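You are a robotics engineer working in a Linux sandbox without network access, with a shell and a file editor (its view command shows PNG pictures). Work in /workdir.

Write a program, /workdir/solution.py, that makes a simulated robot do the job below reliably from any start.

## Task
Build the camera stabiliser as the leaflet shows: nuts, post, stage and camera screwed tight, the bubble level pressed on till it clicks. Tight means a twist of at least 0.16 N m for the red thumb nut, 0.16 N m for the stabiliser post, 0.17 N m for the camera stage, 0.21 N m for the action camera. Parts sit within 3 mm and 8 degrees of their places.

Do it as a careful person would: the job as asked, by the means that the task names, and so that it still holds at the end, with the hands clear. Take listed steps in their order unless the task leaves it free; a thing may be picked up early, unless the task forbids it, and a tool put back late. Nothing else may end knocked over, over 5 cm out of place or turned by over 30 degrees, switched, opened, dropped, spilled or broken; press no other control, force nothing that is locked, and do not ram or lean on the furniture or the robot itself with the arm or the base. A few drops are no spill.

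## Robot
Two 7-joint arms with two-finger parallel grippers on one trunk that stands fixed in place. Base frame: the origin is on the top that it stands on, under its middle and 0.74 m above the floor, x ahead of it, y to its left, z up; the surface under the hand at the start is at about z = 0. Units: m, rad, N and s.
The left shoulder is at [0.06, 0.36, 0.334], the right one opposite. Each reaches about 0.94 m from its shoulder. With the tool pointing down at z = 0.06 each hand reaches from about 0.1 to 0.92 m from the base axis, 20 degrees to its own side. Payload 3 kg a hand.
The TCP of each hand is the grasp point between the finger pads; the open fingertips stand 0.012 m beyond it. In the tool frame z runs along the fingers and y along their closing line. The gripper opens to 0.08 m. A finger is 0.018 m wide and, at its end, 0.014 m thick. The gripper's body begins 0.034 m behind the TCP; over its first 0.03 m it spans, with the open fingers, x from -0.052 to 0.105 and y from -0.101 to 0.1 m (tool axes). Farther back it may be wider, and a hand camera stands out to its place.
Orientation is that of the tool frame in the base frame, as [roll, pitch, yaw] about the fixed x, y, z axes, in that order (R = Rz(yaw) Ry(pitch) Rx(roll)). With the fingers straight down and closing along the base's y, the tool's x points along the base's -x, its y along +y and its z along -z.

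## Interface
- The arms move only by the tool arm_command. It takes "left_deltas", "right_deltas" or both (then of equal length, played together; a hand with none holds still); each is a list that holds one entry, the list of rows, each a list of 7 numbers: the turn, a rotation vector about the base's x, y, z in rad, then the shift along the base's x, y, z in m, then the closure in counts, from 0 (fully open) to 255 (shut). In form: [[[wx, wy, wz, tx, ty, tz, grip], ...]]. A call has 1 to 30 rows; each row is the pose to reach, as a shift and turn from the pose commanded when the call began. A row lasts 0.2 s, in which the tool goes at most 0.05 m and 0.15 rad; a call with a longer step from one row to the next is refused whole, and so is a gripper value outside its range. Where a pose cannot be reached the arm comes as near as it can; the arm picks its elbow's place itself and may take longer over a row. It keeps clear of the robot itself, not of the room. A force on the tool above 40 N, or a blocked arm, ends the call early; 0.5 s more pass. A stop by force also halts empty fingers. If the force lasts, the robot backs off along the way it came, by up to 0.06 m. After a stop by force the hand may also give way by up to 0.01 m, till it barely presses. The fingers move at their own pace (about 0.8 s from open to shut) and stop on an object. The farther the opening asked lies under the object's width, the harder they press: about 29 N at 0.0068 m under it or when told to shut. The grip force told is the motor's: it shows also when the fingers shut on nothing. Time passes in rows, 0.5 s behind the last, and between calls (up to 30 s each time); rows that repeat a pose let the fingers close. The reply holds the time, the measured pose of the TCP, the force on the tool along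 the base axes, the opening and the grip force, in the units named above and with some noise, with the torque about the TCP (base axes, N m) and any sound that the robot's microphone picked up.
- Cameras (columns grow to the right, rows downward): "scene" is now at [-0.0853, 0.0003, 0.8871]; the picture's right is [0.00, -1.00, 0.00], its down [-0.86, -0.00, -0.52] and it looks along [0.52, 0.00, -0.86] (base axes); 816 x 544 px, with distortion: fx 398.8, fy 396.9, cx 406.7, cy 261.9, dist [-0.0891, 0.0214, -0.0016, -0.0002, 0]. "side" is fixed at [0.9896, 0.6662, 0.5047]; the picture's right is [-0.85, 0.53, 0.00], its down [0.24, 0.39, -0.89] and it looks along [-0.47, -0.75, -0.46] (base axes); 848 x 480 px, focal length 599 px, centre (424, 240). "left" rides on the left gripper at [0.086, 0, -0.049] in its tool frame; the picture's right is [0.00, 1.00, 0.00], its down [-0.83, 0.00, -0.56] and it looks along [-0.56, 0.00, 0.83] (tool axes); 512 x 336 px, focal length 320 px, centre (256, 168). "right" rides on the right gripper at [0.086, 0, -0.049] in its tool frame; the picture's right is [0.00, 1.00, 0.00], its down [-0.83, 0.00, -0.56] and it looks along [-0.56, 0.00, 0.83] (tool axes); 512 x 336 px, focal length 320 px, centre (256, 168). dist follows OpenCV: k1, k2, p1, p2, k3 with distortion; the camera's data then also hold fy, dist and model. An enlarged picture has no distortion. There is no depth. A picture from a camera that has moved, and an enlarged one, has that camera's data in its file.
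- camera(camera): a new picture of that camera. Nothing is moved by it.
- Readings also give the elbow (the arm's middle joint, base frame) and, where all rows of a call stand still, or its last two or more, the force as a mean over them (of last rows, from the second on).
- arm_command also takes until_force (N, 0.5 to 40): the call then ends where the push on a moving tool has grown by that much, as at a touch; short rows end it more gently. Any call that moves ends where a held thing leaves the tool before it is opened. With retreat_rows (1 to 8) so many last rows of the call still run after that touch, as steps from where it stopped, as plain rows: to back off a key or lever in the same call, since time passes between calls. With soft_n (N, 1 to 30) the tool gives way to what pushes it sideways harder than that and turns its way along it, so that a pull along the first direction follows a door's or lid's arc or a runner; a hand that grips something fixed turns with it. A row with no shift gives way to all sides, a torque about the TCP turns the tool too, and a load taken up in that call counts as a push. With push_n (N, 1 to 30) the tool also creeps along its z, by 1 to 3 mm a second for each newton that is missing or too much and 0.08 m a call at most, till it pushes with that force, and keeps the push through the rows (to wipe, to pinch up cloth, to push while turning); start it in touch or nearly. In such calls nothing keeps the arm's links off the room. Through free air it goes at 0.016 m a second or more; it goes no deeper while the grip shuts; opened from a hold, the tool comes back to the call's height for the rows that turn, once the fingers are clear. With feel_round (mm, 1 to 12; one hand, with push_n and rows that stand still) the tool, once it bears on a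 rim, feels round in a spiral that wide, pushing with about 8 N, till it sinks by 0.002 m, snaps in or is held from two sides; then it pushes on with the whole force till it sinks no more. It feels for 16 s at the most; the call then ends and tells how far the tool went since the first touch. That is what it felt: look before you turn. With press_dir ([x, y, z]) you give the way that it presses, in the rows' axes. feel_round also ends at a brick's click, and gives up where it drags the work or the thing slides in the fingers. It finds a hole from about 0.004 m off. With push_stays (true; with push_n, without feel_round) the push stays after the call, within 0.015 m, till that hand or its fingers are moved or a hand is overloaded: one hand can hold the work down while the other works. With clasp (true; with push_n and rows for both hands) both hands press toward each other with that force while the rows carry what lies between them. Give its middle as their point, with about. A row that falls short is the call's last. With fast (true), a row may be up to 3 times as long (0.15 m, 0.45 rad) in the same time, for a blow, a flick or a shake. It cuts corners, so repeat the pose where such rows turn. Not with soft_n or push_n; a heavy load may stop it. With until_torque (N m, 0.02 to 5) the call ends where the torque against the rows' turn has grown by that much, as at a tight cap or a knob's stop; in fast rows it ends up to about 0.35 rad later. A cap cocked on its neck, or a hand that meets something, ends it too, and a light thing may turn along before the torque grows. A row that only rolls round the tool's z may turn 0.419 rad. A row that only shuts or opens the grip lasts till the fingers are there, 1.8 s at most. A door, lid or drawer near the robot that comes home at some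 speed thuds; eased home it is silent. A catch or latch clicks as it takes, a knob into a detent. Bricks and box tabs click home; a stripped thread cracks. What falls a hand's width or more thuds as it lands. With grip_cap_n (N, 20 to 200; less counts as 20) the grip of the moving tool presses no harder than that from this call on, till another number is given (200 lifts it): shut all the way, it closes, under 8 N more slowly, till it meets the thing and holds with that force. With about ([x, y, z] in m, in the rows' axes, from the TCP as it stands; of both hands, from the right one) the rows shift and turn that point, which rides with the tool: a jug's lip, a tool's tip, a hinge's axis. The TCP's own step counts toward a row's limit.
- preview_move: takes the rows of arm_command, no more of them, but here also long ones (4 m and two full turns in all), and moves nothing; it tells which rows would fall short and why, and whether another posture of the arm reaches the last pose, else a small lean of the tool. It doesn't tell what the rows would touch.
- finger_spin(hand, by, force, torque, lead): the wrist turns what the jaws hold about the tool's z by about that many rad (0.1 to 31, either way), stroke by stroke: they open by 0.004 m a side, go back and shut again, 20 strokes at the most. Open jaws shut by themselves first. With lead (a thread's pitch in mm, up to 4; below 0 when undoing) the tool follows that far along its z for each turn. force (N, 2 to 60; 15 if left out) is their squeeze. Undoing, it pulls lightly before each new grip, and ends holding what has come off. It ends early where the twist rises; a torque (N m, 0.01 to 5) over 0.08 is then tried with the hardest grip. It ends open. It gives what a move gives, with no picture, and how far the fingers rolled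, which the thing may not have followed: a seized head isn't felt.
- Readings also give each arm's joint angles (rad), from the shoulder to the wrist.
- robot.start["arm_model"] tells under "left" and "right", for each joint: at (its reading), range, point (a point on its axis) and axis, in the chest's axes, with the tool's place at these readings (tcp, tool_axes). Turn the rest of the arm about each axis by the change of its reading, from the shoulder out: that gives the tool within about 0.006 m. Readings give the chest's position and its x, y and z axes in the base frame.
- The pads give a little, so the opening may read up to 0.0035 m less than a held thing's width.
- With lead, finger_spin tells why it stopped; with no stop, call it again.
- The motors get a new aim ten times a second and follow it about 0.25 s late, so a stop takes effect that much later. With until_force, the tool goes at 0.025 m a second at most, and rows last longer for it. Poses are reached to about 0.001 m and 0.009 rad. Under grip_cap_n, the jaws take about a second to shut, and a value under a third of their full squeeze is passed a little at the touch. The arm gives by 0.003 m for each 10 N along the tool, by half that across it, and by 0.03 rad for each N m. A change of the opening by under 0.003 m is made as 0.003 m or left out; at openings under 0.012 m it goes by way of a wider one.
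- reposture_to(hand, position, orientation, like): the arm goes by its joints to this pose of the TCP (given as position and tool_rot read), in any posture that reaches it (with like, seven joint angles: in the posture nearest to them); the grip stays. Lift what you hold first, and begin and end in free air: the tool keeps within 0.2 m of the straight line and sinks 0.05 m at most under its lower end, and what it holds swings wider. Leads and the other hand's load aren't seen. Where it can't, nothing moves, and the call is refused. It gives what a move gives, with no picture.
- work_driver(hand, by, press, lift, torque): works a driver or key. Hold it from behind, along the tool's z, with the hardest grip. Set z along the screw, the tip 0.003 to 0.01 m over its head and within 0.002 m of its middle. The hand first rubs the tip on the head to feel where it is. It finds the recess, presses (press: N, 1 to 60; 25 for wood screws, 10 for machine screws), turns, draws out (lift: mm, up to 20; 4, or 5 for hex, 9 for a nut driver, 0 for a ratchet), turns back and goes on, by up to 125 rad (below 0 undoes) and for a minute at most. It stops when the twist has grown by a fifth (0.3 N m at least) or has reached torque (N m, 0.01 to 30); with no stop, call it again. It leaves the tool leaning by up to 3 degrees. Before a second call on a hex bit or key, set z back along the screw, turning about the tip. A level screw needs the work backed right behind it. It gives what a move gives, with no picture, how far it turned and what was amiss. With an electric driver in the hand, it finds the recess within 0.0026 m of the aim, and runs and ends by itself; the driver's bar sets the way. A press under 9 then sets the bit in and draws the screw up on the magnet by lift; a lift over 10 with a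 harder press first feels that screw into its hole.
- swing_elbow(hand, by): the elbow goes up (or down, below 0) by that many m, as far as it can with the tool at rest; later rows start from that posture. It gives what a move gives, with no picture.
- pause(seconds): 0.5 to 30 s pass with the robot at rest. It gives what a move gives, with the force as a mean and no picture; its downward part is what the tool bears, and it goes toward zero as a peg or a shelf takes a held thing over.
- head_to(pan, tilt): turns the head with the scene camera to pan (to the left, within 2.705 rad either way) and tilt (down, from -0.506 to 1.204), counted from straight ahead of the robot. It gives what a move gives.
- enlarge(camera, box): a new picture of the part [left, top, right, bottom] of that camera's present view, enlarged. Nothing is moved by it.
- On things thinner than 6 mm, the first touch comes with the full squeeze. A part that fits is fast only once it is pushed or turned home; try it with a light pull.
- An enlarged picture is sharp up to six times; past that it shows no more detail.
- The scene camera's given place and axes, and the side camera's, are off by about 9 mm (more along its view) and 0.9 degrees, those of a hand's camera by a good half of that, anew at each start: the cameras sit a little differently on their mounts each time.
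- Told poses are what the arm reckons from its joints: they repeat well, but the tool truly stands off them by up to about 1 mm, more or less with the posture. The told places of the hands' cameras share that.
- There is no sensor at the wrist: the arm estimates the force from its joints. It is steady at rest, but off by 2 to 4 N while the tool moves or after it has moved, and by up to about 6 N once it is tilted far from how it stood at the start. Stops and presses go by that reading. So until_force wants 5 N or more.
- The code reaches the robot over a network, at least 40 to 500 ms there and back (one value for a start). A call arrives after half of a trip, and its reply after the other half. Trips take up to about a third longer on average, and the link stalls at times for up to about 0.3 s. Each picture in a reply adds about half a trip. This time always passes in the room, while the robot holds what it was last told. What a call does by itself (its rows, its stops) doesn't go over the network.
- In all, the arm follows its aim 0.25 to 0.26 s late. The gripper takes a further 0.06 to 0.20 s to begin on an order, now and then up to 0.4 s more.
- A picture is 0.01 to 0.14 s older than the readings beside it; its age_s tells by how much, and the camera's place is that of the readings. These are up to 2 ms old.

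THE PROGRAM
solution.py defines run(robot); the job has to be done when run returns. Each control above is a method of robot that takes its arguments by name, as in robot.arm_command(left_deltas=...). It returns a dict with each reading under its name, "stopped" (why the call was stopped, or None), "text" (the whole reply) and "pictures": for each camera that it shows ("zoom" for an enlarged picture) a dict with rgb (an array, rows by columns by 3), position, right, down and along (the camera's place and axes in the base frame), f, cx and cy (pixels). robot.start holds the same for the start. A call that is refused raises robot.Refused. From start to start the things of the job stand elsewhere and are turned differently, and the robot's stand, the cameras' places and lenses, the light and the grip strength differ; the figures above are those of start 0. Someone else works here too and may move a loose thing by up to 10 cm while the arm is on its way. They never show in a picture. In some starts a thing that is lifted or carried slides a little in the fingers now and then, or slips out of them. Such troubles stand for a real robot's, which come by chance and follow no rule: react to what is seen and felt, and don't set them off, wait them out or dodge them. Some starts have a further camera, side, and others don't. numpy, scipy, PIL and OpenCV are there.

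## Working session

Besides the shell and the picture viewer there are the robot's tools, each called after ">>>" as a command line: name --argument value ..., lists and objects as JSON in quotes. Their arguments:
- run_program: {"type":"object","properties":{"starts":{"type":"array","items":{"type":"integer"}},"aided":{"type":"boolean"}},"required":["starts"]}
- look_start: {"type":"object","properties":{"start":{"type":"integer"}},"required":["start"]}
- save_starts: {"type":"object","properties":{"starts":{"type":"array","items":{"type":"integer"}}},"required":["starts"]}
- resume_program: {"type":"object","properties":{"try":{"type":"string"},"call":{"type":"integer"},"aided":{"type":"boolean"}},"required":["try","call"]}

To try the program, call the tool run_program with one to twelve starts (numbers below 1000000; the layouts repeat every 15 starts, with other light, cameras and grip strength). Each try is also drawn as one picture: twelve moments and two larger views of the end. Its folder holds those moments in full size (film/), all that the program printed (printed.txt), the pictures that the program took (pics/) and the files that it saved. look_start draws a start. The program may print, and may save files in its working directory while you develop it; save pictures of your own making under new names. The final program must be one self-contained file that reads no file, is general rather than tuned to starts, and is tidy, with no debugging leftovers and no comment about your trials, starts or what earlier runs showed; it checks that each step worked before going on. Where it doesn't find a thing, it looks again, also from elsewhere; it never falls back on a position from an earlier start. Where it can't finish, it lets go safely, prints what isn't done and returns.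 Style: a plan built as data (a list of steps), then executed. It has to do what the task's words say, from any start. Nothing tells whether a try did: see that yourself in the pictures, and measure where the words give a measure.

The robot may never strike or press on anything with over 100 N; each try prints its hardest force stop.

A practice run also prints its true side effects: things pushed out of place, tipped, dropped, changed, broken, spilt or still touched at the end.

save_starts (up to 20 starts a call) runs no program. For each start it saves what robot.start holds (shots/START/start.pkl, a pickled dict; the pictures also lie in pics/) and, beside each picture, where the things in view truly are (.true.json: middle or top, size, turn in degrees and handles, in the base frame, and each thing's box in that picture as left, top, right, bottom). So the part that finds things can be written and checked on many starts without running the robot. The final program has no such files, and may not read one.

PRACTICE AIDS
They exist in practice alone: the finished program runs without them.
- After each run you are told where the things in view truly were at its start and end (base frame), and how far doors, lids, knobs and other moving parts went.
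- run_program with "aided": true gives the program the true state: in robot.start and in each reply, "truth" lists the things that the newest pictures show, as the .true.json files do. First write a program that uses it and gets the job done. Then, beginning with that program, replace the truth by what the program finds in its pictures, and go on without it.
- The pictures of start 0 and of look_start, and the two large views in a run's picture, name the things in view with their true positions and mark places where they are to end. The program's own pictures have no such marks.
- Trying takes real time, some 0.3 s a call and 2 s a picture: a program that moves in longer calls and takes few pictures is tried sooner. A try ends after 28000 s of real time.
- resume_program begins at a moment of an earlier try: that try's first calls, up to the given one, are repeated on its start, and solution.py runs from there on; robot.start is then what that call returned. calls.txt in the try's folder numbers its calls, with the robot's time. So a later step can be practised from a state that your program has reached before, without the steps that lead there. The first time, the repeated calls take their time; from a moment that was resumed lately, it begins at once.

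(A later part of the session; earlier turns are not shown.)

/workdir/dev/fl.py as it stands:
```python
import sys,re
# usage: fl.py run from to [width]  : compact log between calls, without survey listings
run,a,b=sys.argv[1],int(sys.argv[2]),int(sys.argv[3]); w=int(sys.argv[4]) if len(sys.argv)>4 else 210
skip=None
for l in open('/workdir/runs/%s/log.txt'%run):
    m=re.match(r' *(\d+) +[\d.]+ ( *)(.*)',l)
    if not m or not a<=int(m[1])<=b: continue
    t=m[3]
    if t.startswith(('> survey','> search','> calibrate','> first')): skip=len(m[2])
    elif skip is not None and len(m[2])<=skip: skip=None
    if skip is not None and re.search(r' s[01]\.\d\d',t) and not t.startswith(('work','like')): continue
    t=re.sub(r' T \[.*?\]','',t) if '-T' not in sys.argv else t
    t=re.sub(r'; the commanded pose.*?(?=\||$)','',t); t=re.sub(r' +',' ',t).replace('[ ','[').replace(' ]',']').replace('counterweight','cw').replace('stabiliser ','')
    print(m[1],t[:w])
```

```bash
cd /workdir && grep -h "left the tool" runs/02[0-8]_*/log.txt | wc -l; for f in runs/02[0-8]_*/log.txt; do awk -v f=$(basename $(dirname $f)) '/=== STEP/{s=$5" "$6" "$7" "$8" "$9" "$10} /^ *[0-9]+ +[0-9.]+ +> /{g=$4} /left the tool/{match($0,/p \[[^]]*\]/); p=substr($0,RSTART,RLENGTH); match($0,/row [0-9]+/); r=substr($0,RSTART,RLENGTH); match($0,/ n[0-9]+/); n=substr($0,RSTART,RLENGTH); print f,$1,s,"|",g,p,n,r}' $f; done
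```

```text
41
020_start15 273 9 screw on a thumb nut | lay_down p [ 550.3 -243.7   40.9]  n4 row 4
020_start19 207 8 screw on a thumb nut | lay_down p [ 553.3 -320.1   63. ]  n13 row 11
020_start21 121 5 put on a large counterweight | lift p [ 389.  -518.7   68.5]  n2 row 2
020_start21 480 13 put on the handle wall | lift p [511.7 101.1 119.2]  n14 row 4
020_start23 57 2 put on a large counterweight | lift p [ 564.8 -290.2   80.4]  n2 row 2
020_start25 172 7 put on a small counterweight | lift p [ 566.1 -338.8   45.5]  n3 row 3
023_start38 303 5 screw on the stage wall | lift p [477.1  77.9  88. ]  n8 row 1
023_start38 388 6 screw on the camera wall | lay_down p [594.3 174.6 113.6]  n12 row 9
024_start46 57 2 put on a large counterweight | grip p [506.5 -46.3 119.9]  n13 row 12
024_start46 96 3 put on a large counterweight | grip p [ 531.1 -309.3  101.5]  n11 row 6
024_start46 512 8 screw on a thumb nut | grip p [ 529.3 -259.4  100.5]  n11 row 4
024_start47 510 8 screw on a thumb nut | lay_down p [ 500.4 -125.7   60.8]  n16 row 16
024_start49 197 8 screw on a thumb nut | grip p [547.2 -81.1 106.9]  n12 row 8
024_start49 312 9 screw on a thumb nut | lay_down p [ 531.  -183.6   63.6]  n7 row 7
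024_start49 363 9 screw on a thumb nut | lay_down p [ 530.9 -184.2   67.4]  n9 row 6
024_start49 432 9 screw on a thumb nut | lay_down p [ 531.3 -183.3   75.7]  n28 row 7
024_start49 570 9 screw on a thumb nut | grip p [ 529.4 -182.7   81.6]  n2 row 2
024_start49 660 9 screw on a thumb nut | grip p [ 530.2 -185.1   51.4]  n2 row 1
024_start49 696 9 screw on a thumb nut | free_hands p [ 530.4 -182.7   83.4]  n4 row 1
025_start57 146 6 put on a small counterweight | grip p [421.  -99.8  81.3]  n2 row 2
025_start57 502 13 put on the handle wall | lay_down p [ 450.9 -223.8   71.4]  n18 row 18
025_start57 595 16 screw on the stage wall | grip p [579.2 305.7  48.7]  n3 row 3
025_start58 430 13 put on the handle wall | grip p [382.1 244.9  56.3]  n3 row 3
025_start60 158 6 put on a small counterweight | grip p [ 495.1 -148.9   81.4]  n2 row 2
025_start62 276 9 screw on a thumb nut | grip p [ 546.9 -194.8  103.5]  n13 row 8
025_start63 73 3 put on a large counterweight | grip p [ 641.9 -275.6   81. ]  n2 row 2
025_start68 696 17 screw on the camera wall | lay_down p [590.4 191.2  77.5]  n10 row 10
028_start69 75 3 put on a large counterweight | grip p [382.5  47.8  88.4]  n12 row 4
028_start69 615 17 screw on the camera wall | grip p [504.5 257.   90.3]  n2 row 2
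028_start70 74 3 put on a large counterweight | grip p [510.5 -79.7 119.2]  n11 row 9
028_start70 111 4 put on a large counterweight | grip p [ 403.6 -250.2   49.3]  n2 row 1
028_start71 94 4 put on a large counterweight | grip p [ 357.4 -225.    79.8]  n2 row 2
028_start72 53 2 put on a large counterweight | grip p [562.7 -28.8 104.2]  n11 row 6
028_start72 69 2 put on a large counterweight | grip p [586.  -62.8  45.1]  n3 row 3
028_start72 639 16 screw on the stage wall | grip p [391.  212.8 150.4]  n10 row 4
028_start73 520 13 put on the handle wall | grip p [381.4 245.7  58. ]  n3 row 3
028_start74 88 3 put on a large counterweight | grip p [ 563.4 -313.    50.1]  n2 row 1
028_start75 52 2 put on a large counterweight | grip p [ 411.7 -161.    80. ]  n2 row 2
028_start75 143 5 put on a large counterweight | grip p [ 571.8 -391.4   33.9]  n3 row 3
028_start76 154 6 put on a small counterweight | lay_down p [ 505.7 -316.4   67.7]  n6 row 4
028_start78 93 4 put on a large counterweight | grip p [ 640.4 -276.3   46. ]  n3 row 3
```

```bash
cd /workdir && grep -n "FAILED\|=== STEP" runs/028_start71/log.txt | sed -n 14,60p | cut -c1-120; cat src/a_geometry.py | sed -n 60,220p
```

```text
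585:  377  676.7  === STEP 11 screw on the post wall 1283
677:  442  786.4  === STEP 12 put on the bearing ring wall 1481
709:  462  818.5  === STEP 13 put on the handle wall 1523
733:  477  850.0    FAILED the work is not where it was
734:  477  850.0   FAILED the work is not where it was
766:  486  871.9  === STEP 13 put on the handle wall 1593
789:  500  902.0    FAILED the work is not where it was
790:  500  902.0   FAILED the work is not where it was
822:  509  923.8  === STEP 13 put on the handle wall 1657
845:  523  953.0    FAILED the work is not where it was
846:  523  953.0   FAILED the work is not where it was
878:  532  974.4  === STEP 13 put on the handle wall 1724
901:  546 1003.7    FAILED the work is not where it was
902:  546 1003.7   FAILED the work is not where it was
934:  555 1025.4  === STEP 13 put on the handle wall 1786
957:  569 1054.5    FAILED the work is not where it was
958:  569 1054.5   FAILED the work is not where it was
990:  578 1075.6  === STEP 13 put on the handle wall 1853
1013:  592 1105.0    FAILED the work is not where it was
1014:  592 1105.0   FAILED the work is not where it was
1046:  601 1126.7  === STEP 13 put on the handle wall 1918
1069:  615 1155.9    FAILED the work is not where it was
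1070:  615 1155.9   FAILED the work is not where it was
1102:  624 1180.0  === STEP 13 put on the handle wall 1988
1125:  638 1209.5    FAILED the work is not where it was
1126:  638 1209.5   FAILED the work is not where it was
1158:  647 1231.2  === STEP 13 put on the handle wall 2053
1181:  661 1260.9    FAILED the work is not where it was
1182:  661 1260.9   FAILED the work is not where it was
1214:  670 1283.2  === STEP 13 put on the handle wall 2122
1254:  695 1331.1  === STEP 14 point the handle ahead wall 2184
1275:  707 1357.6  === STEP 15 put on the collar wall 2230
1280:  711 1365.8    FAILED the two views of the top collar do not agree
1281:  711 1365.8   FAILED the two views of the top collar do not agree
1309:  718 1373.8  === STEP 15 put on the collar wall 2250
1343:  739 1422.9  === STEP 16 screw on the stage wall 2297
1436:  807 1541.3  === STEP 17 screw on the camera wall 2509
1554:  891 1711.6  === STEP 18 press on the bubble level wall 2807
1593:  914 1752.0  === STEP 19 point the handle ahead again wall 2878
1617:  929 1793.0  === STEP 20 take the hands away wall 2914
    return angle_between(a, b) * (unit(axis) if norm(axis) > 1e-9 else X)


class Pose:
    def __init__(self, p=(0, 0, 0), R=np.eye(3)):
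        self.p, self.R = np.array(p, float), np.array(R, float)

    def __call__(self, points):
        return np.asarray(points) @ self.R.T + self.p

    def __matmul__(self, other):
        return Pose(self(other.p), self.R @ other.R)

    def local(self, points):
        return (points - self.p) @ self.R

    def inverse(self):
        return Pose(-self.p @ self.R, self.R.T)

    def shifted(self, by):
        return Pose(self.p + by, self.R)

    def turned(self, vector, about=None):
        about = self.p if about is None else about
        R = turn(vector)
        return Pose(about + R @ (self.p - about), R @ self.R)

    @property
    def axis(self):
        return self.R[:, 2]

    @property
    def yaw(self):
        return np.arctan2(self.R[1, 0], self.R[0, 0])

    @property
    def tilt(self):
        return angle_between(self.axis, Z)


def upright(p, yaw=0.0):
    return Pose(p, turn(Z * yaw))


class Solid:
    """A prism along z with rounded corners, and perhaps a bore and chamfers."""

    def __init__(self, colour, half, z, corner=0.3, bore=0, chamfer=0, at=(0, 0, 0), R=np.eye(3),
                 rims=(True, True), keep_off=0):
        self.colour, self.rims, self.keep_off = colour, rims, keep_off * MM
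        self.half = np.array([*half, (z[1] - z[0]) / 2]) * MM
        self.corner, self.bore, self.chamfer = corner * MM, bore * MM, chamfer * MM
        self.pose = Pose(np.array(at) * MM, R) @ Pose(Z * (z[0] + z[1]) / 2 * MM)
        self.radius = np.hypot(norm(self.half[:2] - self.corner) + self.corner, self.half[2])

    def distance(self, points):
        Q = np.abs(self.pose.local(points))
        u, v = Q[..., 0] - self.half[0] + self.corner, Q[..., 1] - self.half[1] + self.corner
        side = np.hypot(np.maximum(u, 0), np.maximum(v, 0)) + np.minimum(np.maximum(u, v), 0) - self.corner
        if self.bore:
            side = np.maximum(side, self.bore - np.hypot(Q[..., 0], Q[..., 1]))
        end = Q[..., 2] - self.half[2]
        plain = np.hypot(np.maximum(side, 0), np.maximum(end, 0)) + np.minimum(np.maximum(side, end), 0)
        return np.maximum(plain, (side + end + self.chamfer) * 0.707)

    def blocks(self, points, eye):
        """Which points this solid hides from the eye."""
        start = self.pose.local(points)
        ray = self.pose.local(eye) - start + 1e-12
        a, b = (-self.half - start) / ray, (self.half - start) / ray
        near, far = np.maximum(np.minimum(a, b).max(1), 0), np.minimum(np.maximum(a, b).min(1), 1)
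        hit = far > near
        if hit.any():
            t = near[hit, None] + (far - near)[hit, None] * np.linspace(0.02, 0.98, 12)
            samples = points[hit, None] + t[..., None] * (eye - points[hit])[:, None]
            hit[hit] = (self.distance(samples) < -0.1 * MM).any(1)
        return hit

    def ring(self, core, radius, z, step):
        """Points and tangents round a rectangle grown by a radius."""
        angles = np.concatenate([(k + np.linspace(0, 1, 16)) * np.pi / 2 for k in range(5)])
        signs = np.repeat([(1, 1), (-1, 1), (-1, -1), (1, -1), (1, 1)], 16, axis=0)
        line = (signs * core + radius * np.c_[np.cos(angles), np.sin(angles)])[:65]
        along = np.r_[0, np.cumsum(norm(np.diff(line, axis=0)))]
        count = max(8, int(along[-1] / step))
        t = (np.arange(count) + 0.5) / count * along[-1]
        here, ahead = (np.c_[np.interp(s, along, line[:, 0]), np.interp(s, along, line[:, 1]), z + 0 * t]
                       for s in (t - 1e-5, t + 1e-5))
        return here, unit(ahead - here)

    def creases(self, step):
        core, c = self.half[:2] - self.corner, self.chamfer
        for sign, shown in zip((-1, 1), self.rims):
            for inset, drop in {(c, 0), (0, c)} if shown else ():
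                z = sign * (self.half[2] - drop)
                yield self.ring(core, self.corner - inset, z, step)
                if self.bore:
                    yield self.ring(np.zeros(2), self.bore + inset, z, step)

    def grazed(self, eye, axis, length, step):
        """The lines along one axis where sight from the eye grazes the rounded corners."""
        i, j = (axis + 1) % 3, (axis + 2) % 3
        count = max(2, int(2 * length / step))
        core = self.half - self.corner
        for a, b in product((1, -1), repeat=2):
            centre = np.array([a * core[i], b * core[j]])
            away = eye[[i, j]] - centre
            for sign in (1, -1):
                angle = np.arctan2(away[1], away[0]) + sign * np.arccos(min(1, self.corner / norm(away)))
                out = np.array([np.cos(angle), np.sin(angle)])
                if min(out * (a, b)) >= 0:
                    points = np.zeros((count, 3))
                    points[:, axis] = ((np.arange(count) + 0.5) / count * 2 - 1) * length
                    points[:, [i, j]] = centre + self.corner * out
                    yield points, np.tile(np.eye(3)[axis], (count, 1))

    def silhouettes(self, eye, step):
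        return self.grazed(eye, 2, self.half[2] - self.chamfer, step)

    @lru_cache(maxsize=None)
    def fixed_lines(self, step):
        return list(self.creases(step))

    def lines(self, eye, step):
        """Points and tangents of all edges that may show from the eye."""
        found = [*self.fixed_lines(step), *self.silhouettes(self.pose.local(eye), step)]
        return [(self.pose(points), tangents @ self.pose.R.T) for points, tangents in found]

    @lru_cache(maxsize=None)
    def skin(self, step):
        """Points spread over the surface, and their normals."""
        axes = [np.linspace(-h, h, int(2 * h / step) + 3) for h in self.half]
        points = np.array(list(product(*axes)))
        points = self.pose(points[(np.abs(points) > self.half - 1e-9).any(1)] * 1.01)
        for _ in range(3):
            depth = self.distance(points)
            normals = unit(np.column_stack([self.distance(points + 1e-6 * e) - depth for e in np.eye(3)]))
            points = points - depth[:, None] * normals
        return points, normals


class Pillow(Solid):
    """A box that is rounded on all its edges."""

    def distance(self, points):
        Q = np.abs(self.pose.local(points)) - self.half + self.corner
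        return norm(np.maximum(Q, 0)) + np.minimum(Q.max(-1), 0) - self.corner

    def creases(self, step):
        return ()

    def silhouettes(self, eye, step):
        return [line for k in range(3) for line in self.grazed(eye, k, self.half[k] - self.corner, step)]


def tube(colour, radius, z, **details):
    return Solid(colour, (radius, radius), z, corner=radius, **details)
```

```bash
cd /workdir && cat src/b_parts.py src/e_grasps.py
```

```text
# ---------------------------------------------------------------------------- the things

@dataclass(eq=False)
class Grip:
    """Where a part can be pinched, in its own frame. Round parts need no closing axis."""
    at: tuple
    width: float
    axis: np.ndarray = None
    tilt: tuple = (0, 1)      # tilts of the tool against the part's axis at which it can be mounted
    floor: float = 1.2        # how far over the part's base the fingertips stay


@dataclass(eq=False)
class Kind:
    """A sort of thing. It is spotted by the colour of its first solid."""
    name: str
    solids: list
    rests: tuple = (Z,)       # its directions that can point up where it lies
    grips: tuple = ()
    count: int = 1
    round: bool = True
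    reversible: bool = False
    ready: tuple = (Z,)       # those rests from which it can be taken and mounted
    steady: float = 30        # degrees from which it falls back onto its base
    droop: float = 0          # degrees by which its weight tips it on its pin

    def __post_init__(self):
        self.hull = np.vstack([s.skin(max(s.radius / 4, 3 * MM))[0] for s in self.solids])
        self.centre = (self.hull.min(0) + self.hull.max(0)) / 2
        self.radius = norm(self.hull - self.centre).max()
        self.height = self.hull[:, 2].max()
        self.hanging = Pose().turned(X * self.droop * DEG, self.solids[0].pose.p)


def washer(name, colour, radius, height, bore, chamfer, count, rests=(Z,)):
    return Kind(name, [tube(colour, radius, (0, height), bore=bore, chamfer=chamfer)], rests,
                [Grip((0, 0, height / 2), 2 * radius)], count, reversible=True, ready=(Z, -Z))


TOP, BOTTOM, NEITHER = (False, True), (True, False), (False, False)
FACING_FRONT = turn(X * 90 * DEG)

LARGE = washer("large counterweight", "steel", 23, 10, 4.6, 1, 4, (Z, X))
SMALL = washer("small counterweight", "brass", 18, 9, 4.6, 1, 2, (Z, X))
RING = washer("bearing ring", "brass", 15, 8, 7.5, 0.5, 1, (Z, X))
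COLLAR = washer("top collar", "steel", 13, 11, 7.5, 0.5, 1, (Z, X))
NUT = Kind("red thumb nut", [
    tube("red", 14, (4, 14), bore=4.25, chamfer=0.6),
    tube("red", 9, (0, 4.6), bore=4.25, chamfer=0.5, rims=BOTTOM),
], (Z, X, -Z), [Grip((0, 0, 9), 28, floor=3.5)], count=2)
LEVEL = Kind("bubble level", [
    tube("dark", 11, (0, 14), chamfer=1),
    tube("green", 9, (13, 14.3), rims=TOP),
], (Z, X, -Z), [Grip((0, 0, 7), 22, floor=3)])
STAGE = Kind("camera stage", [
    tube("dark", 24, (12, 22), chamfer=1),
    tube("dark", 13.75, (0, 12.5), rims=BOTTOM),
    tube("steel", 20, (21, 22.3), rims=TOP),
    tube("steel", 3.1, (22, 28), chamfer=0.8),
], (Z, X, unit(X - 0.85 * Z), unit(X + 0.85 * Z), unit(0.3 * X - Z)), [Grip((0, 0, 17), 48)], steady=25)
POST = Kind("stabiliser post", [
    tube("dark", 10.25, (13.5, 109.5), rims=NEITHER),
    tube("steel", 11, (0, 14)),
    tube("steel", 11, (109, 116), chamfer=0.5),
    tube("steel", 7, (115, 155.5), chamfer=1.75, rims=TOP),
    tube("steel", 3.9, (154, 165), chamfer=1, rims=TOP),
], (Z, X), [Grip((0, 0, 146), 14), Grip((0, 0, 85), 20.5, tilt=None)], steady=3)
CAMERA = Kind("action camera", [
    Pillow("orange", (30, 17), (0, 44), corner=5.25),
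    tube("steel", 3.9, (43, 50.5), chamfer=0.6, rims=TOP),
    Solid("dark", (24, 15), (0, 1.4), at=(0, 17.4, 22), R=FACING_FRONT, rims=BOTTOM),
    tube("dark", 12.3, (0, 7), at=(12.1, -17, 25.6), R=FACING_FRONT),
    Solid("dark", (9, 7), (-1, 0.2), at=(-15, -17, 26.8), R=FACING_FRONT, rims=TOP),
    tube("dark", 3.3, (-0.2, 1), rims=BOTTOM),
    tube("red", 4, (43, 45), at=(-20, 0, 0), rims=TOP, keep_off=4),
], (Z, *(unit(Y + slope * X) for slope in (0.25, 0.5, 0.8)), -Y, X, -X, unit(0.48 * Y - Z), unit(-0.48 * Y - Z)),
    [Grip((0, 0, 30), 60, X), Grip((-14, 0, 24), 34.5, Y, None), Grip((14, -3.3, 25), 41.5, Y, None),
     Grip((16, 0, 22), 44, Z, None)],
    round=False, steady=11)
HANDLE = Kind("gimbal handle", [
    tube("blue", 16, (0, 20), bore=7.5, chamfer=0.6),
    Solid("steel", (4, 20.5), (8, 16), at=(0, -35.5, 0)),
    tube("steel", 4.25, (-3, 16.5), at=(0, -56, 0), rims=TOP),
    tube("dark", 12.25, (-60, -2), chamfer=3.25, at=(0, -56, 0)),
], (Z, X, -X, unit(Y - Z)), [Grip((0, 0, 13), 32), Grip((0, -56, -25), 24.5, Y, (55, 96)),
                             Grip((0, -33, 12), 9.5, Z, None)], round=False, ready=(X, -X), steady=15, droop=3.5)
STUD_SPACING = 72
FOOT = Kind("stabiliser foot", [
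    Solid("dark", (100, 29), (2.4, 11.1), corner=12.5),
    Solid("dark", (85, 20), (0, 4), corner=6, rims=NEITHER),
    tube("steel", 3.9, (11, 23.5), chamfer=1.2, rims=TOP),
    *[solid for x in (-STUD_SPACING, STUD_SPACING) for solid in (
        tube("dark", 3.7, (11, 36), at=(x, 0, 0), rims=NEITHER),
        tube("steel", 3.9, (35, 53.8), chamfer=1.2, at=(x, 0, 0), rims=TOP))],
], round=False)
PEG = Kind("wooden peg", [tube("wood", 14, (0, 62)), tube("wood", 7, (61, 78), chamfer=1, rims=TOP)])
PIN = Kind("pin that the post stood on", [tube("steel", 4, (0, 12))])
MAT = Kind("mat", [
    Solid("mat", (345, 155), (10, 12), rims=TOP),
    Solid("wood", (350, 160), (0, 11)),
], round=False)
LEAFLET = Kind("leaflet", [
    Solid("paper", (210, 152), (-3, 0), at=(0, 76, 133), R=turn(X * 60 * DEG), rims=TOP),
], round=False)
FINGER = Kind("finger", [
    Solid("dark", (9.7, 8), (-8, 12.7), at=(0, 7.5, 0)),
    Solid("dark", (11, 13), (-34, -8), at=(0, 12.5, 0)),
], round=False)
PARTS = (POST, CAMERA, HANDLE, STAGE, LARGE, SMALL, NUT, RING, COLLAR, LEVEL)
MAT_HEIGHT = 12 * MM


class Thing:
    def __init__(self, kind, pose, score=0.0):
        self.kind, self.pose, self.score = kind, pose, score

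    @property
    def centre(self):
        return self.pose(self.kind.centre)

    @property
    def hull(self):
        return self.pose(self.kind.hull)

    @property
    def top(self):
        return self.pose.p[2] + (self.kind.hull @ self.pose.R[2]).max()

    def moved(self, motion):
        return Thing(self.kind, motion @ self.pose, self.score)

    def distance(self, points):
        points = self.pose.local(points)
        return np.min([s.distance(points) - s.keep_off for s in self.kind.solids], axis=0)

    def blocks(self, points, eye):
        middle = points.mean(0)
        sight, off = eye - middle, self.centre - middle
        miss = norm(off - sight * np.clip(off @ sight / (sight @ sight), 0, 1))
        if miss > self.kind.radius + norm(points - middle).max():
            return np.zeros(len(points), bool)
        points, eye = self.pose.local(points), self.pose.local(eye)
        return np.any([s.blocks(points, eye) for s in self.kind.solids], axis=0)

    def outline(self, eye, step):
        """Points and tangents of the edges that the thing itself leaves in sight."""
        lines = [line for s in self.kind.solids for line in s.lines(self.pose.local(eye), step)]
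        points, tangents = self.pose(np.vstack([p for p, _ in lines])), np.vstack([t for _, t in lines])
        seen = ~self.blocks(points, eye)
        return points[seen], tangents[seen] @ self.pose.R.T

    def face(self, eye):
        """Points on the surface that is turned to the eye, and the index of their colour."""
        points, colours = [], []
        for solid in self.kind.solids:
            skin, normals = solid.skin(max(self.kind.radius / 6, 3 * MM))
            facing = (normals * unit(self.pose.local(eye) - skin)).sum(1) > 0.3
            points.append(self.pose(skin[facing] - normals[facing] * 0.05 * MM))
            colours += [list(COLOURS).index(solid.colour)] * facing.sum()
        points = np.vstack(points)
        seen = ~self.blocks(points, eye)
        return points[seen], np.array(colours, int)[seen]


def hidden(points, eye, things):
    return np.any([np.zeros(len(points), bool)] + [t.blocks(points, eye) for t in things if len(points)], axis=0)


# ---------------------------------------------------------------------------- taking and laying down

BACK_OFF = 0.055
# How far a grip may lie from the pads' middle, in mm: toward their tips, and toward their lower edge.
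PINCHES = ((0, 0), (3, 0), (5, 0), (7, 0), (8.5, 0), (8.5, 3), (8.5, 5), (9.5, 0), (9.5, 4), (9.5, 6.5), (10.5, 0))


@dataclass
class Grasp:
    pose: Pose
    gap: float
    width: float
    load: Thing               # the part in the tool's frame
    margin: float
    cost: float

    @property
    def before(self):
        return self.pose.shifted(-self.pose.axis * BACK_OFF)


def tool_axes(thing, grip):
    """The orientations in which the fingers can close on a grip."""
    axis = thing.pose.axis
    if grip.axis is None:
        level = unit(swing(Z, axis)) if abs(axis[2]) < 0.999 else thing.pose.R[:, 0]
        closings = [turn(axis * a * DEG) @ level for a in range(0, 360, 15)]
    else:
        closings = [sign * thing.pose.R @ grip.axis for sign in (1, -1)]
    for y in closings:
        if abs(y[2]) < 0.6:
            down = unit(y * y[2] - Z)
            most = 80 if thing.centre[2] > 0.1 else 50
            leans = range(-most, most + 1, 10) if abs(y[2]) < 0.1 or grip.axis is not None else [0]
            for z in [turn(y * a * DEG) @ down for a in leans] + [-axis] * bool(abs(y @ axis) < 0.01 and axis[2] > 0.5):
                yield np.column_stack([np.cross(y, z), y, z])


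def grasps(bench, thing, to_mount, aside=0):
    """The free ways to take a thing, the best first; `to_mount` keeps those it can be mounted with.

    Where the fingers have no room at its middle, it is taken a few mm aside.
    """
    found = []
    for grip in thing.kind.grips:
        for R in tool_axes(thing, grip):
            tilt = angle_between(R[:, 2], -thing.pose.axis) / DEG
            camera_above = R[:, 0] @ thing.pose.axis > -0.1
            if to_mount and not (grip.tilt and grip.tilt[0] <= tilt <= grip.tilt[1] and camera_above):
                continue
            for (shallow, high), play in product(PINCHES, (14, 8)):
                if tilt < 1 and grip.at[2] + shallow < FINGERTIP / MM + grip.floor or high and (to_mount or aside):
                    continue
                off = np.array([aside + high * np.sign(R[2, 0]), 0, -shallow])
                pose = Pose(thing.pose(np.array(grip.at) * MM) + R @ off * MM, R)
                gap = min(FULL_GAP, (grip.width + play) * MM)
                if not bench.is_clear(hand_at(pose, gap), CLOSE, [thing]):
                    continue
                swept = np.vstack([hand_at(pose.shifted(-R[:, 2] * d), gap) for d in np.linspace(0, BACK_OFF, 7)])
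                margin = next((m for m in (WIDE, 0.01, CLOSE) if bench.is_clear(swept, m, [thing])), None)
                if margin:
                    cost = (0.5 * angle_between(R[:, 2], -Z) + abs(R[2, 1]) + 0.03 * (shallow + high + 14 - play)
                            + 50 * (WIDE - margin) + 40 * bench.intrusion(swept))
                    load = thing.moved(pose.inverse())
                    found.append(Grasp(pose, gap, grip.width * MM, load, margin, cost))
                    break
    if not (found or to_mount or aside):
        found = grasps(bench, thing, False, 4) + grasps(bench, thing, False, -4)
    return sorted(found, key=lambda g: g.cost)


def landings(load, R, gap):
    """Ways to lay a held part down over the origin: (cost, tool pose), the best first.

    Rests from which the part can be mounted are cheap. It may be let go a little tilted or high.
    """
    kind, found = load.kind, []
    spins = [turn(Z * a * DEG) for a in range(0, 360, 15 if kind.round else 360)]
    for up in {tuple((spin @ rest).round(6)) for rest in (*kind.ready, *kind.rests) for spin in spins}:
        full = swing(R @ load.pose.R @ up, Z)
        to_go = min(angle_between(np.array(up), ready) for ready in kind.ready)
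        steady = kind.steady if to_go < DEG else min(kind.steady, 14)
        for left in np.linspace(0, steady * DEG, 5) if norm(full) < 2 else ():
            tool = Pose(R=turn(full * max(0.0, 1 - left / max(norm(full), 1e-6))) @ R)
            part, hand = load.moved(tool), hand_at(tool, gap)
            lowest = part.hull[:, 2].min()
            drop = max(0.0, lowest - (hand[:, 2] - hand[:, 3]).min() + 2 * MM)
            if drop < 6 * MM and left <= norm(full):
                cost = 3 * to_go + 2 * left + 250 * drop + 0.1 * norm(full) + 0.5 * angle_between(tool.axis, -Z)
                found.append((cost, tool.shifted(-np.r_[part.centre[:2], lowest - drop])))
    return sorted(found, key=lambda f: f[0])


def free_spots(bench, kind, shoulder):
    """Bare places on the mat, well apart, the roomiest first. An arm should not pass the work to get there."""
    x, y = MAT.solids[1].half[:2] - kind.radius - 0.015
    spots = bench.mat.pose(grid((-x, x, 0.015), (-y, y, 0.015), MAT_HEIGHT))
    room = np.min([t.distance(spots + Z * min(t.top - 0.02, 0.09)) - (0.07 if t.top > 0.08 else 0)
                   for t in bench.apart_from(bench.mat)], axis=0) - kind.radius
    ways, work = (spots - shoulder)[:, :2], (bench.foot.centre - shoulder)[:2]
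    passing = norm(work - ways * np.minimum(ways @ work / norm(ways) ** 2, 1)[:, None])
    cost = 0.15 * np.abs(norm(ways) - 0.5) - np.minimum(room, 0.05) - np.minimum(passing, 0.18)
    chosen = []
    for spot in spots[np.argsort(cost)]:
        if len(chosen) < 12 and all(norm(spot - other) > 0.05 for other in chosen):
            chosen.append(spot)
    return chosen
```

```bash
cd /workdir && python dev/fl.py 028_start71 462 500 230 | grep -v "arm_command\|enlarge\|preview" | head -90; ls runs/028_start71 | grep "v047\|v069\|v068"; python dev/fl.py 028_start71 680 695 230 | head -40; grep -B12 "FAILED the work" runs/028_start76/log.txt | cut -c1-220 | head -30
```

```text
462 work 0.41 [496. -0.5 12.] yaw 88.7 tilt 0.0
462 height -1.5 True bearing ring [496. -0.7 138.5] yaw 88.7 tilt 0.0 s0.67 | err [0. 0.3 -0.5] true yaw 178.0 tilt 0 foot foot [496. -0.5 12.] yaw 88.7 tilt 0.0 s0.00 | err [0. -0.5 -0.1] true yaw 89.0 tilt 0
462 === STEP 13 put on the handle wall 1523
462 > fetch 
462 > examine left gimbal handle
463 . l n6 g0 p [303.3 107.9 189.9] yaw 0.5 tilt 0.3 F [1.0, -0.5, -0.5] gap 80.0 gf 0 el 0.66 q 
465 . l n13 g0 p [363.7 144.3 157.3] yaw -89.9 tilt 0.3 F [-0.4, -0.8, -0.8] gap 80.0 gf 0 el 0.66 q [0.8 -0.2 -0.2 2.8 -0.1 0.5 -0.9] 
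466 gimbal handle [383.2 135. 28.3] yaw 106.5 tilt 91.1 s0.55 | err [0. 0.4 0.7] true yaw 92.0 tilt 90
466 > grip left gimbal handle 
467 . l n13 g132 p [359.8 73.8 82.2] yaw -178.1 tilt 4.5 F [1.1, 1.3, 0.2] gap 38.1 gf 0 el 0.63 q [0.9 0.2 -0.2 2.6 -0.1 0.4 -2.3] 
468 likeness grip 0.48 gimbal handle [383.2 134.9 28.3] yaw 106.4 tilt 91.1 s0.55 | err [-0. 0.4 0.8] true yaw 92.0 tilt 90
469 . l n1 g132 p [359.9 75.2 72.6] yaw -178.0 tilt 4.5 F [-0.7, 1.1, -0.8] gap 38.1 gf 0 el 0.63 q 
470 . l n5 g132 _force=8 p [359.9 78.2 27.6] yaw -178.1 tilt 4.5 F [-1.0, 0.8, -0.4] gap 38.1 gf 0 el 0.60 q 
471 . l n1 g255 p [359.9 78.2 27.7] yaw -178.1 tilt 4.5 F [-1.0, 0.6, -0.3] gap 23.9 gf 30 el 0.60 q 
471 grasp [359.9 78.2 27.6] yaw 1.7 tilt 175.8 gap 38 margin 10 cost 0.60 load [25.2 -56. 3.7] yaw 163.8 tilt 89.1
472 . l n3 g255 p [359.8 78.5 47.7] yaw -178.1 tilt 4.5 F [0.3, 0.9, -1.6] gap 23.9 gf 30 el 0.61 q 
473 . l n2 g255 p [359.9 78. 82.9] yaw -178.1 tilt 4.5 F [0.3, 0.4, -1.8] gap 23.9 gf 30 el 0.63 q 
474 . l n30 g255 p [424.4 0.2 177.7] yaw 35.9 tilt 67.4 F [-5.4, -0.8, -3.6] gap 23.9 gf 30 el 0.64 q [0.4 0.1 0.3 2.6 2.7 0.7 -1.1] 
475 . l n11 g255 p [445.2 -25.1 208.9] yaw -84.4 tilt 90.8 F [-4.6, 0.9, -2.5] gap 23.9 gf 30 el 0.63 q [0.3 0.2 0.4 2.6 2.7 1.3 0.1] 
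475 > thread_on left 
475 > line_up left 
476 likeness measure_load 0.46 gimbal handle [495.6 -0.7 234.2] yaw -62.7 tilt 0.7 s0.55 | err [-0.4 1.2 0.2] true yaw -62.0 tilt 1
476 likeness measure_load 0.45 gimbal handle [495.7 -0.6 234.2] yaw -62.5 tilt 0.7 s0.55 | err [-0.2 1.2 0.1] true yaw -62.0 tilt 1
476 likeness measure_load 0.20 gimbal handle [494.9 0.6 230.] yaw -63.0 tilt 5.8 s0.55 | err [-0.2 1.1 -4.1] true yaw -62.0 tilt 1
477 work 0.16 [495.3 -0.7 12.] yaw 88.7 tilt 0.0
477 work 0.16 [495.3 -0.6 12.] yaw 88.7 tilt 0.0
477 FAILED the work is not where it was
477 FAILED the work is not where it was
477 > free_hands
478 . l n5 g255 p [445.6 -24.7 249.1] yaw -83.8 tilt 90.8 F [-4.4, -0.4, -3.6] gap 23.9 gf 30 el 0.64 q 
478 > lay_down left
479 . l n23 g255 p [447.2 150. 64.6] yaw -32.2 tilt 1.8 F [0.5, -1.8, -1.8] gap 23.9 gf 30 el 0.62 q [0.6 0.3 -0.1 2.6 0.2 0.3 -0.2] 
480 . l n4 g255 _force=8 p [447.2 149.6 29.7] yaw -32.1 tilt 1.9 F [-0.3, -0.7, -2.2] gap 23.9 gf 30 el 0.60 q 
481 . l n1 g140 p [447.2 149.7 29.5] yaw -32.1 tilt 1.9 F [-0.4, -0.9, -2.0] gap 35.7 gf 0 el 0.60 q 
482 . l n3 g140 p [447.6 151.4 84.5] yaw -32.1 tilt 1.9 F [-2.3, -0.7, -2.0] gap 35.7 gf 0 el 0.63 q 
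482 > survey
483 . l n8 g140 p [448.4 152.2 380.2] yaw -32.1 tilt 1.9 F [-1.0, -0.6, -2.3] gap 35.7 gf 0 el 0.66 q 
484 . l repo n1 g0 p [359.4 620.5 359.7] yaw 34.4 tilt 0.2 F [0.7, -0.4, -2.2] gap 35.7 gf 0 el 0.65 q 
486 work 0.40 [495. -0.5 12.] yaw 88.7 tilt 0.0
486 === STEP 13 put on the handle wall 1593
486 > fetch 
486 > examine left gimbal handle
487 . l n13 g0 p [366.4 126. 190.5] yaw -0.2 tilt 0.2 F [-1.1, -0.4, 0.0] gap 79.7 gf 0 el 0.66 q [0.3 -0.3 0.4 2.7 0.2 0.6 0.5] 
489 . l n13 g0 p [427.1 161.8 155.8] yaw -90.2 tilt 0.2 F [-1.2, 0.1, -0.1] gap 79.7 gf 0 el 0.65 q [0.3 -0.1 0.2 2.7 0. 0.5 -1.1] 
490 gimbal handle [396. 115.3 28.] yaw -126.0 tilt 89.8 s0.50 | err [-0.2 -0.6 0.6] true yaw -122.0 tilt 90
490 > grip left gimbal handle 
491 . l n9 g132 p [449.3 151.4 82.9] yaw -32.5 tilt 3.1 F [-0.6, -0.3, -0.4] gap 39.1 gf 0 el 0.63 q [0.4 0.2 0.1 2.6 0.1 0.4 -0.2] 
492 likeness grip 0.56 gimbal handle [395.7 115.4 27.9] yaw -125.9 tilt 89.8 s0.50 | err [-0.5 -0.4 0.5] true yaw -122.0 tilt 90
493 . l n1 g132 p [448.4 150.7 73.1] yaw -32.6 tilt 3.1 F [-0.5, -0.5, -1.0] gap 39.1 gf 0 el 0.62 q 
494 . l n5 g132 _force=8 p [447.5 149. 27.9] yaw -32.6 tilt 3.1 F [-1.5, 0.0, -1.0] gap 39.1 gf 0 el 0.60 q 
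495 . l n1 g255 p [447.5 149. 28.] yaw -32.6 tilt 3.1 F [-1.3, 0.2, -1.1] gap 23.9 gf 30 el 0.60 q 
495 grasp [447.2 149.1 28.1] yaw 147.4 tilt 177.1 gap 38 margin 18 cost 0.17 load [25.5 -56. 3.2] yaw 92.4 tilt 90.0
496 . l n3 g255 p [447.2 149.4 47.8] yaw -32.6 tilt 3.1 F [0.0, -0.1, -3.3] gap 23.9 gf 30 el 0.61 q 
497 . l n2 g255 p [447.2 148.9 83.2] yaw -32.6 tilt 3.1 F [-0.3, -1.0, -2.5] gap 23.9 gf 30 el 0.63 q 
498 . l n25 g255 p [446.5 -24.8 208.5] yaw -71.5 tilt 90.1 F [-3.8, 0.7, -4.1] gap 23.9 gf 30 el 0.63 q [0.2 0.2 0.4 2.6 2.7 1.2 0.1] 
498 > thread_on left 
498 > line_up left 
499 likeness measure_load 0.49 gimbal handle [496.7 -0.1 234.1] yaw -62.0 tilt 0.3 s0.50 | err [-0.3 1.7 0.2] true yaw -61.0 tilt 0
499 likeness measure_load 0.49 gimbal handle [496.8 -0.1 234.1] yaw -61.6 tilt 0.4 s0.50 | err [-0.1 1.7 0.1] true yaw -61.0 tilt 0
499 likeness measure_load 0.20 gimbal handle [496.5 0.2 229.7] yaw -63.4 tilt 4.4 s0.50 | err [0.1 1.3 -4.4] true yaw -61.0 tilt 0
500 work 0.16 [495.6 -0.7 12.] yaw 88.4 tilt 0.0
500 work 0.16 [495.7 -0.7 12.] yaw 88.2 tilt 0.0
500 FAILED the work is not where it was
500 FAILED the work is not where it was
500 > free_hands
v0471_76_grip.jpg
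v0477_77_failed_line_up.jpg
v0477_78_failed_line_up.jpg
v0687_140_line_up.jpg
v0687_141_line_up.jpg
v0687_142_line_up.jpg
v0695_143_sight.jpg
v0697_144_sight.jpg
680 . l n3 g255 p [446.4 149.8 48.5] yaw -32.0 tilt 3.3 F [1.3, -0.7, -1.8] gap 23.9 gf 30 el 0.61 q 
681 . l n2 g255 p [446.7 150.1 83.6] yaw -32.0 tilt 3.3 F [-0.1, 0.6, -0.8] gap 23.9 gf 31 el 0.63 q 
682 . l n21 g255 p [440.7 -10.4 210.1] yaw 99.0 tilt 89.5 F [-4.3, 1.9, -3.8] gap 23.9 gf 30 el 0.62 q [-0.1 0.2 0.6 2.6 2.3 1.2 0.2] 
682 > thread_on left 
682 > line_up left 
683 likeness measure_load 0.59 gimbal handle [496.6 -3.6 235.] yaw -80.3 tilt 0.9 s0.51 | err [-0. 0.3 -0.] true yaw -79.0 tilt 1
683 likeness measure_load 0.25 gimbal handle [495.9 -2.2 231.1] yaw -78.4 tilt 0.9 s0.51 | err [-0.2 0.7 -4.3] true yaw -79.0 tilt 1
683 likeness measure_load 0.25 gimbal handle [495.3 1.4 232.2] yaw -77.4 tilt 5.6 s0.51 | err [-0.3 1.9 -3.1] true yaw -79.0 tilt 1
684 work 0.18 [496. -0.6 12.] yaw 88.3 tilt 0.0
684 work 0.18 [495.9 -0.6 12.] yaw 88.4 tilt 0.0
685 . l n1 g255 p [440.9 -7.6 210.1] yaw -98.0 tilt 90.3 F [-4.0, 0.8, -3.2] gap 23.9 gf 30 el 0.62 q 
686 likeness measure_load 0.64 gimbal handle [496.8 -0.5 234.9] yaw -80.3 tilt 0.1 s0.51 | err [0.2 1.1 -0.1] true yaw -79.0 tilt 0
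686 likeness measure_load 0.64 gimbal handle [496.9 -0.5 234.9] yaw -80.1 tilt 0.2 s0.51 | err [0.3 1.1 -0.2] true yaw -79.0 tilt 0
686 likeness measure_load 0.26 gimbal handle [496.3 0.4 230.7] yaw -81.1 tilt 3.9 s0.51 | err [0.1 1.1 -4.7] true yaw -79.0 tilt 0
687 work 0.19 [496.1 -0.5 12.] yaw 88.2 tilt 0.0
687 work 0.18 [495.7 -0.6 12.] yaw 88.4 tilt 0.0
687 tip [496. -0.5 189.] home [440.6 -7.2 123.5] yaw 83.6 tilt 89.7 load [24.6 -55.2 7.6] yaw 95.5 tilt 89.7 foot [496. -0.5 12.] yaw 88.7 tilt 0.0
688 . l n5 g255 p [440.3 -6.8 167.7] yaw -92.9 tilt 90.3 F [-2.4, 1.7, -2.0] gap 23.9 gf 30 el 0.60 q 
689 . l n4 g255 p [441.1 -8.4 167.1] yaw -94.3 tilt 90.3 F [-5.1, -0.2, -1.3] gap 23.9 gf 30 el 0.60 q 
690 . l n4 g255 p [440.9 -7.6 167.9] yaw -91.8 tilt 90.2 F [-3.7, 2.1, -1.2] gap 23.9 gf 30 el 0.60 q 
691 . l n9 g255 _force=8 p [440.6 -7.6 123.5] yaw -90.6 tilt 90.2 F [-4.3, 0.1, -1.7] gap 23.9 gf 30 el 0.56 q [-0. 0.6 0.5 2.5 2.2 1.3 -0.] 
692 . l n1 g140 p [440.6 -7.6 123.5] yaw -91.9 tilt 90.2 F [-4.3, 0.1, -1.2] gap 35.7 gf 0 el 0.56 q 
693 . l n3 g140 p [427.1 46. 123.7] yaw -90.7 tilt 90.2 F [-4.3, 1.0, -1.7] gap 35.7 gf 0 el 0.58 q 
693 > sight left gimbal handle
694 . l n18 g0 p [438.8 -33.4 331.7] yaw 30.0 tilt 0.4 F [0.4, -0.3, -1.6] gap 79.7 gf 0 el 0.65 q [-0.1 -0. 0.9 2.1 0. 1.1 1.3] 
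695 work 0.41 [496. -0.2 12.] yaw 88.6 tilt 0.0
695 height 0.1 True gimbal handle [496.7 -0.1 148.1] yaw -79.0 tilt 3.5 s0.56 | err [0.4 0.2 0.6] true yaw -79.0 tilt 4 foot foot [496. -0.2 12.] yaw 88.6 tilt 0.0 s0.00 | err [0. -0.2 -0.1] true yaw 89.0 tilt 0
695 === STEP 14 point the handle ahead wall 2184
695 > sight left gimbal handle
  553 1141.3    . l  n1 g255 p [468.1 201.4  31.3] yaw 31.7 tilt 3.3 F [-1.0, 0.2, 1.2] T [-0.07, -0.02, 0.04] gap 24.0 gf 33 el 0.60 q  
  553 1141.3    grasp [468.9 201.3  31.7] yaw -148.1 tilt 176.7 gap 38 margin 4 cost 1.00 load [ 24.4 -56.    6.8] yaw -160.5 tilt 89.9
  554 1142.9   . l  n3 g255 p [468.6 201.9  51.5] yaw 31.7 tilt 3.3 F [-1.5, 0.4, -0.2] T [-0.03, -0.21, -0.15] gap 24.0 gf 33 el 0.61 q  
  555 1144.3   . l  n2 g255 p [468.  202.2  86.7] yaw 31.7 tilt 3.2 F [-0.2, 0.2, -0.7] T [0.0, -0.04, -0.07] gap 24.0 gf 33 el 0.63 q  
  556 1149.3  . l  n19 g255 p [ 441.3 -121.1  210. ] yaw -175.3 tilt 89.9 F [-1.5, 1.0, -0.9] T [-0.12, 0.08, -0.13] gap 24.0 gf 33 el 0.61 q [0.4 0.3 0.4 2.4 2.8 1.1 0. ] 
  556 1149.3  > thread_on left 
  556 1149.3   > line_up left 
  557 1149.3    likeness measure_load 0.60 gimbal handle [ 494.4 -102.9  234.6] yaw -65.0 tilt 1.1 s0.48 | err [-0.4  0.3  0.8] true yaw -64.0 tilt 1
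  557 1149.3    likeness measure_load 0.59 gimbal handle [ 494.4 -102.8  234.6] yaw -64.6 tilt 1.1 s0.48 | err [-0.3  0.4  0.7] true yaw -64.0 tilt 1
  557 1149.3    likeness measure_load 0.24 gimbal handle [ 494.3 -101.9  229.9] yaw -65.1 tilt 3.6 s0.48 | err [ 0.3  0.1 -4.3] true yaw -64.0 tilt 1
  558 1149.3    work 0.15 [ 494.7 -102.8   12. ] yaw 85.9 tilt 0.0
  558 1149.3    work 0.15 [ 494.7 -102.8   12. ] yaw 85.9 tilt 0.0
  558 1149.3    FAILED the work is not where it was
  558 1149.3   FAILED the work is not where it was
```

View /workdir/runs/028_start71/v0477_78_failed_line_up.jpg

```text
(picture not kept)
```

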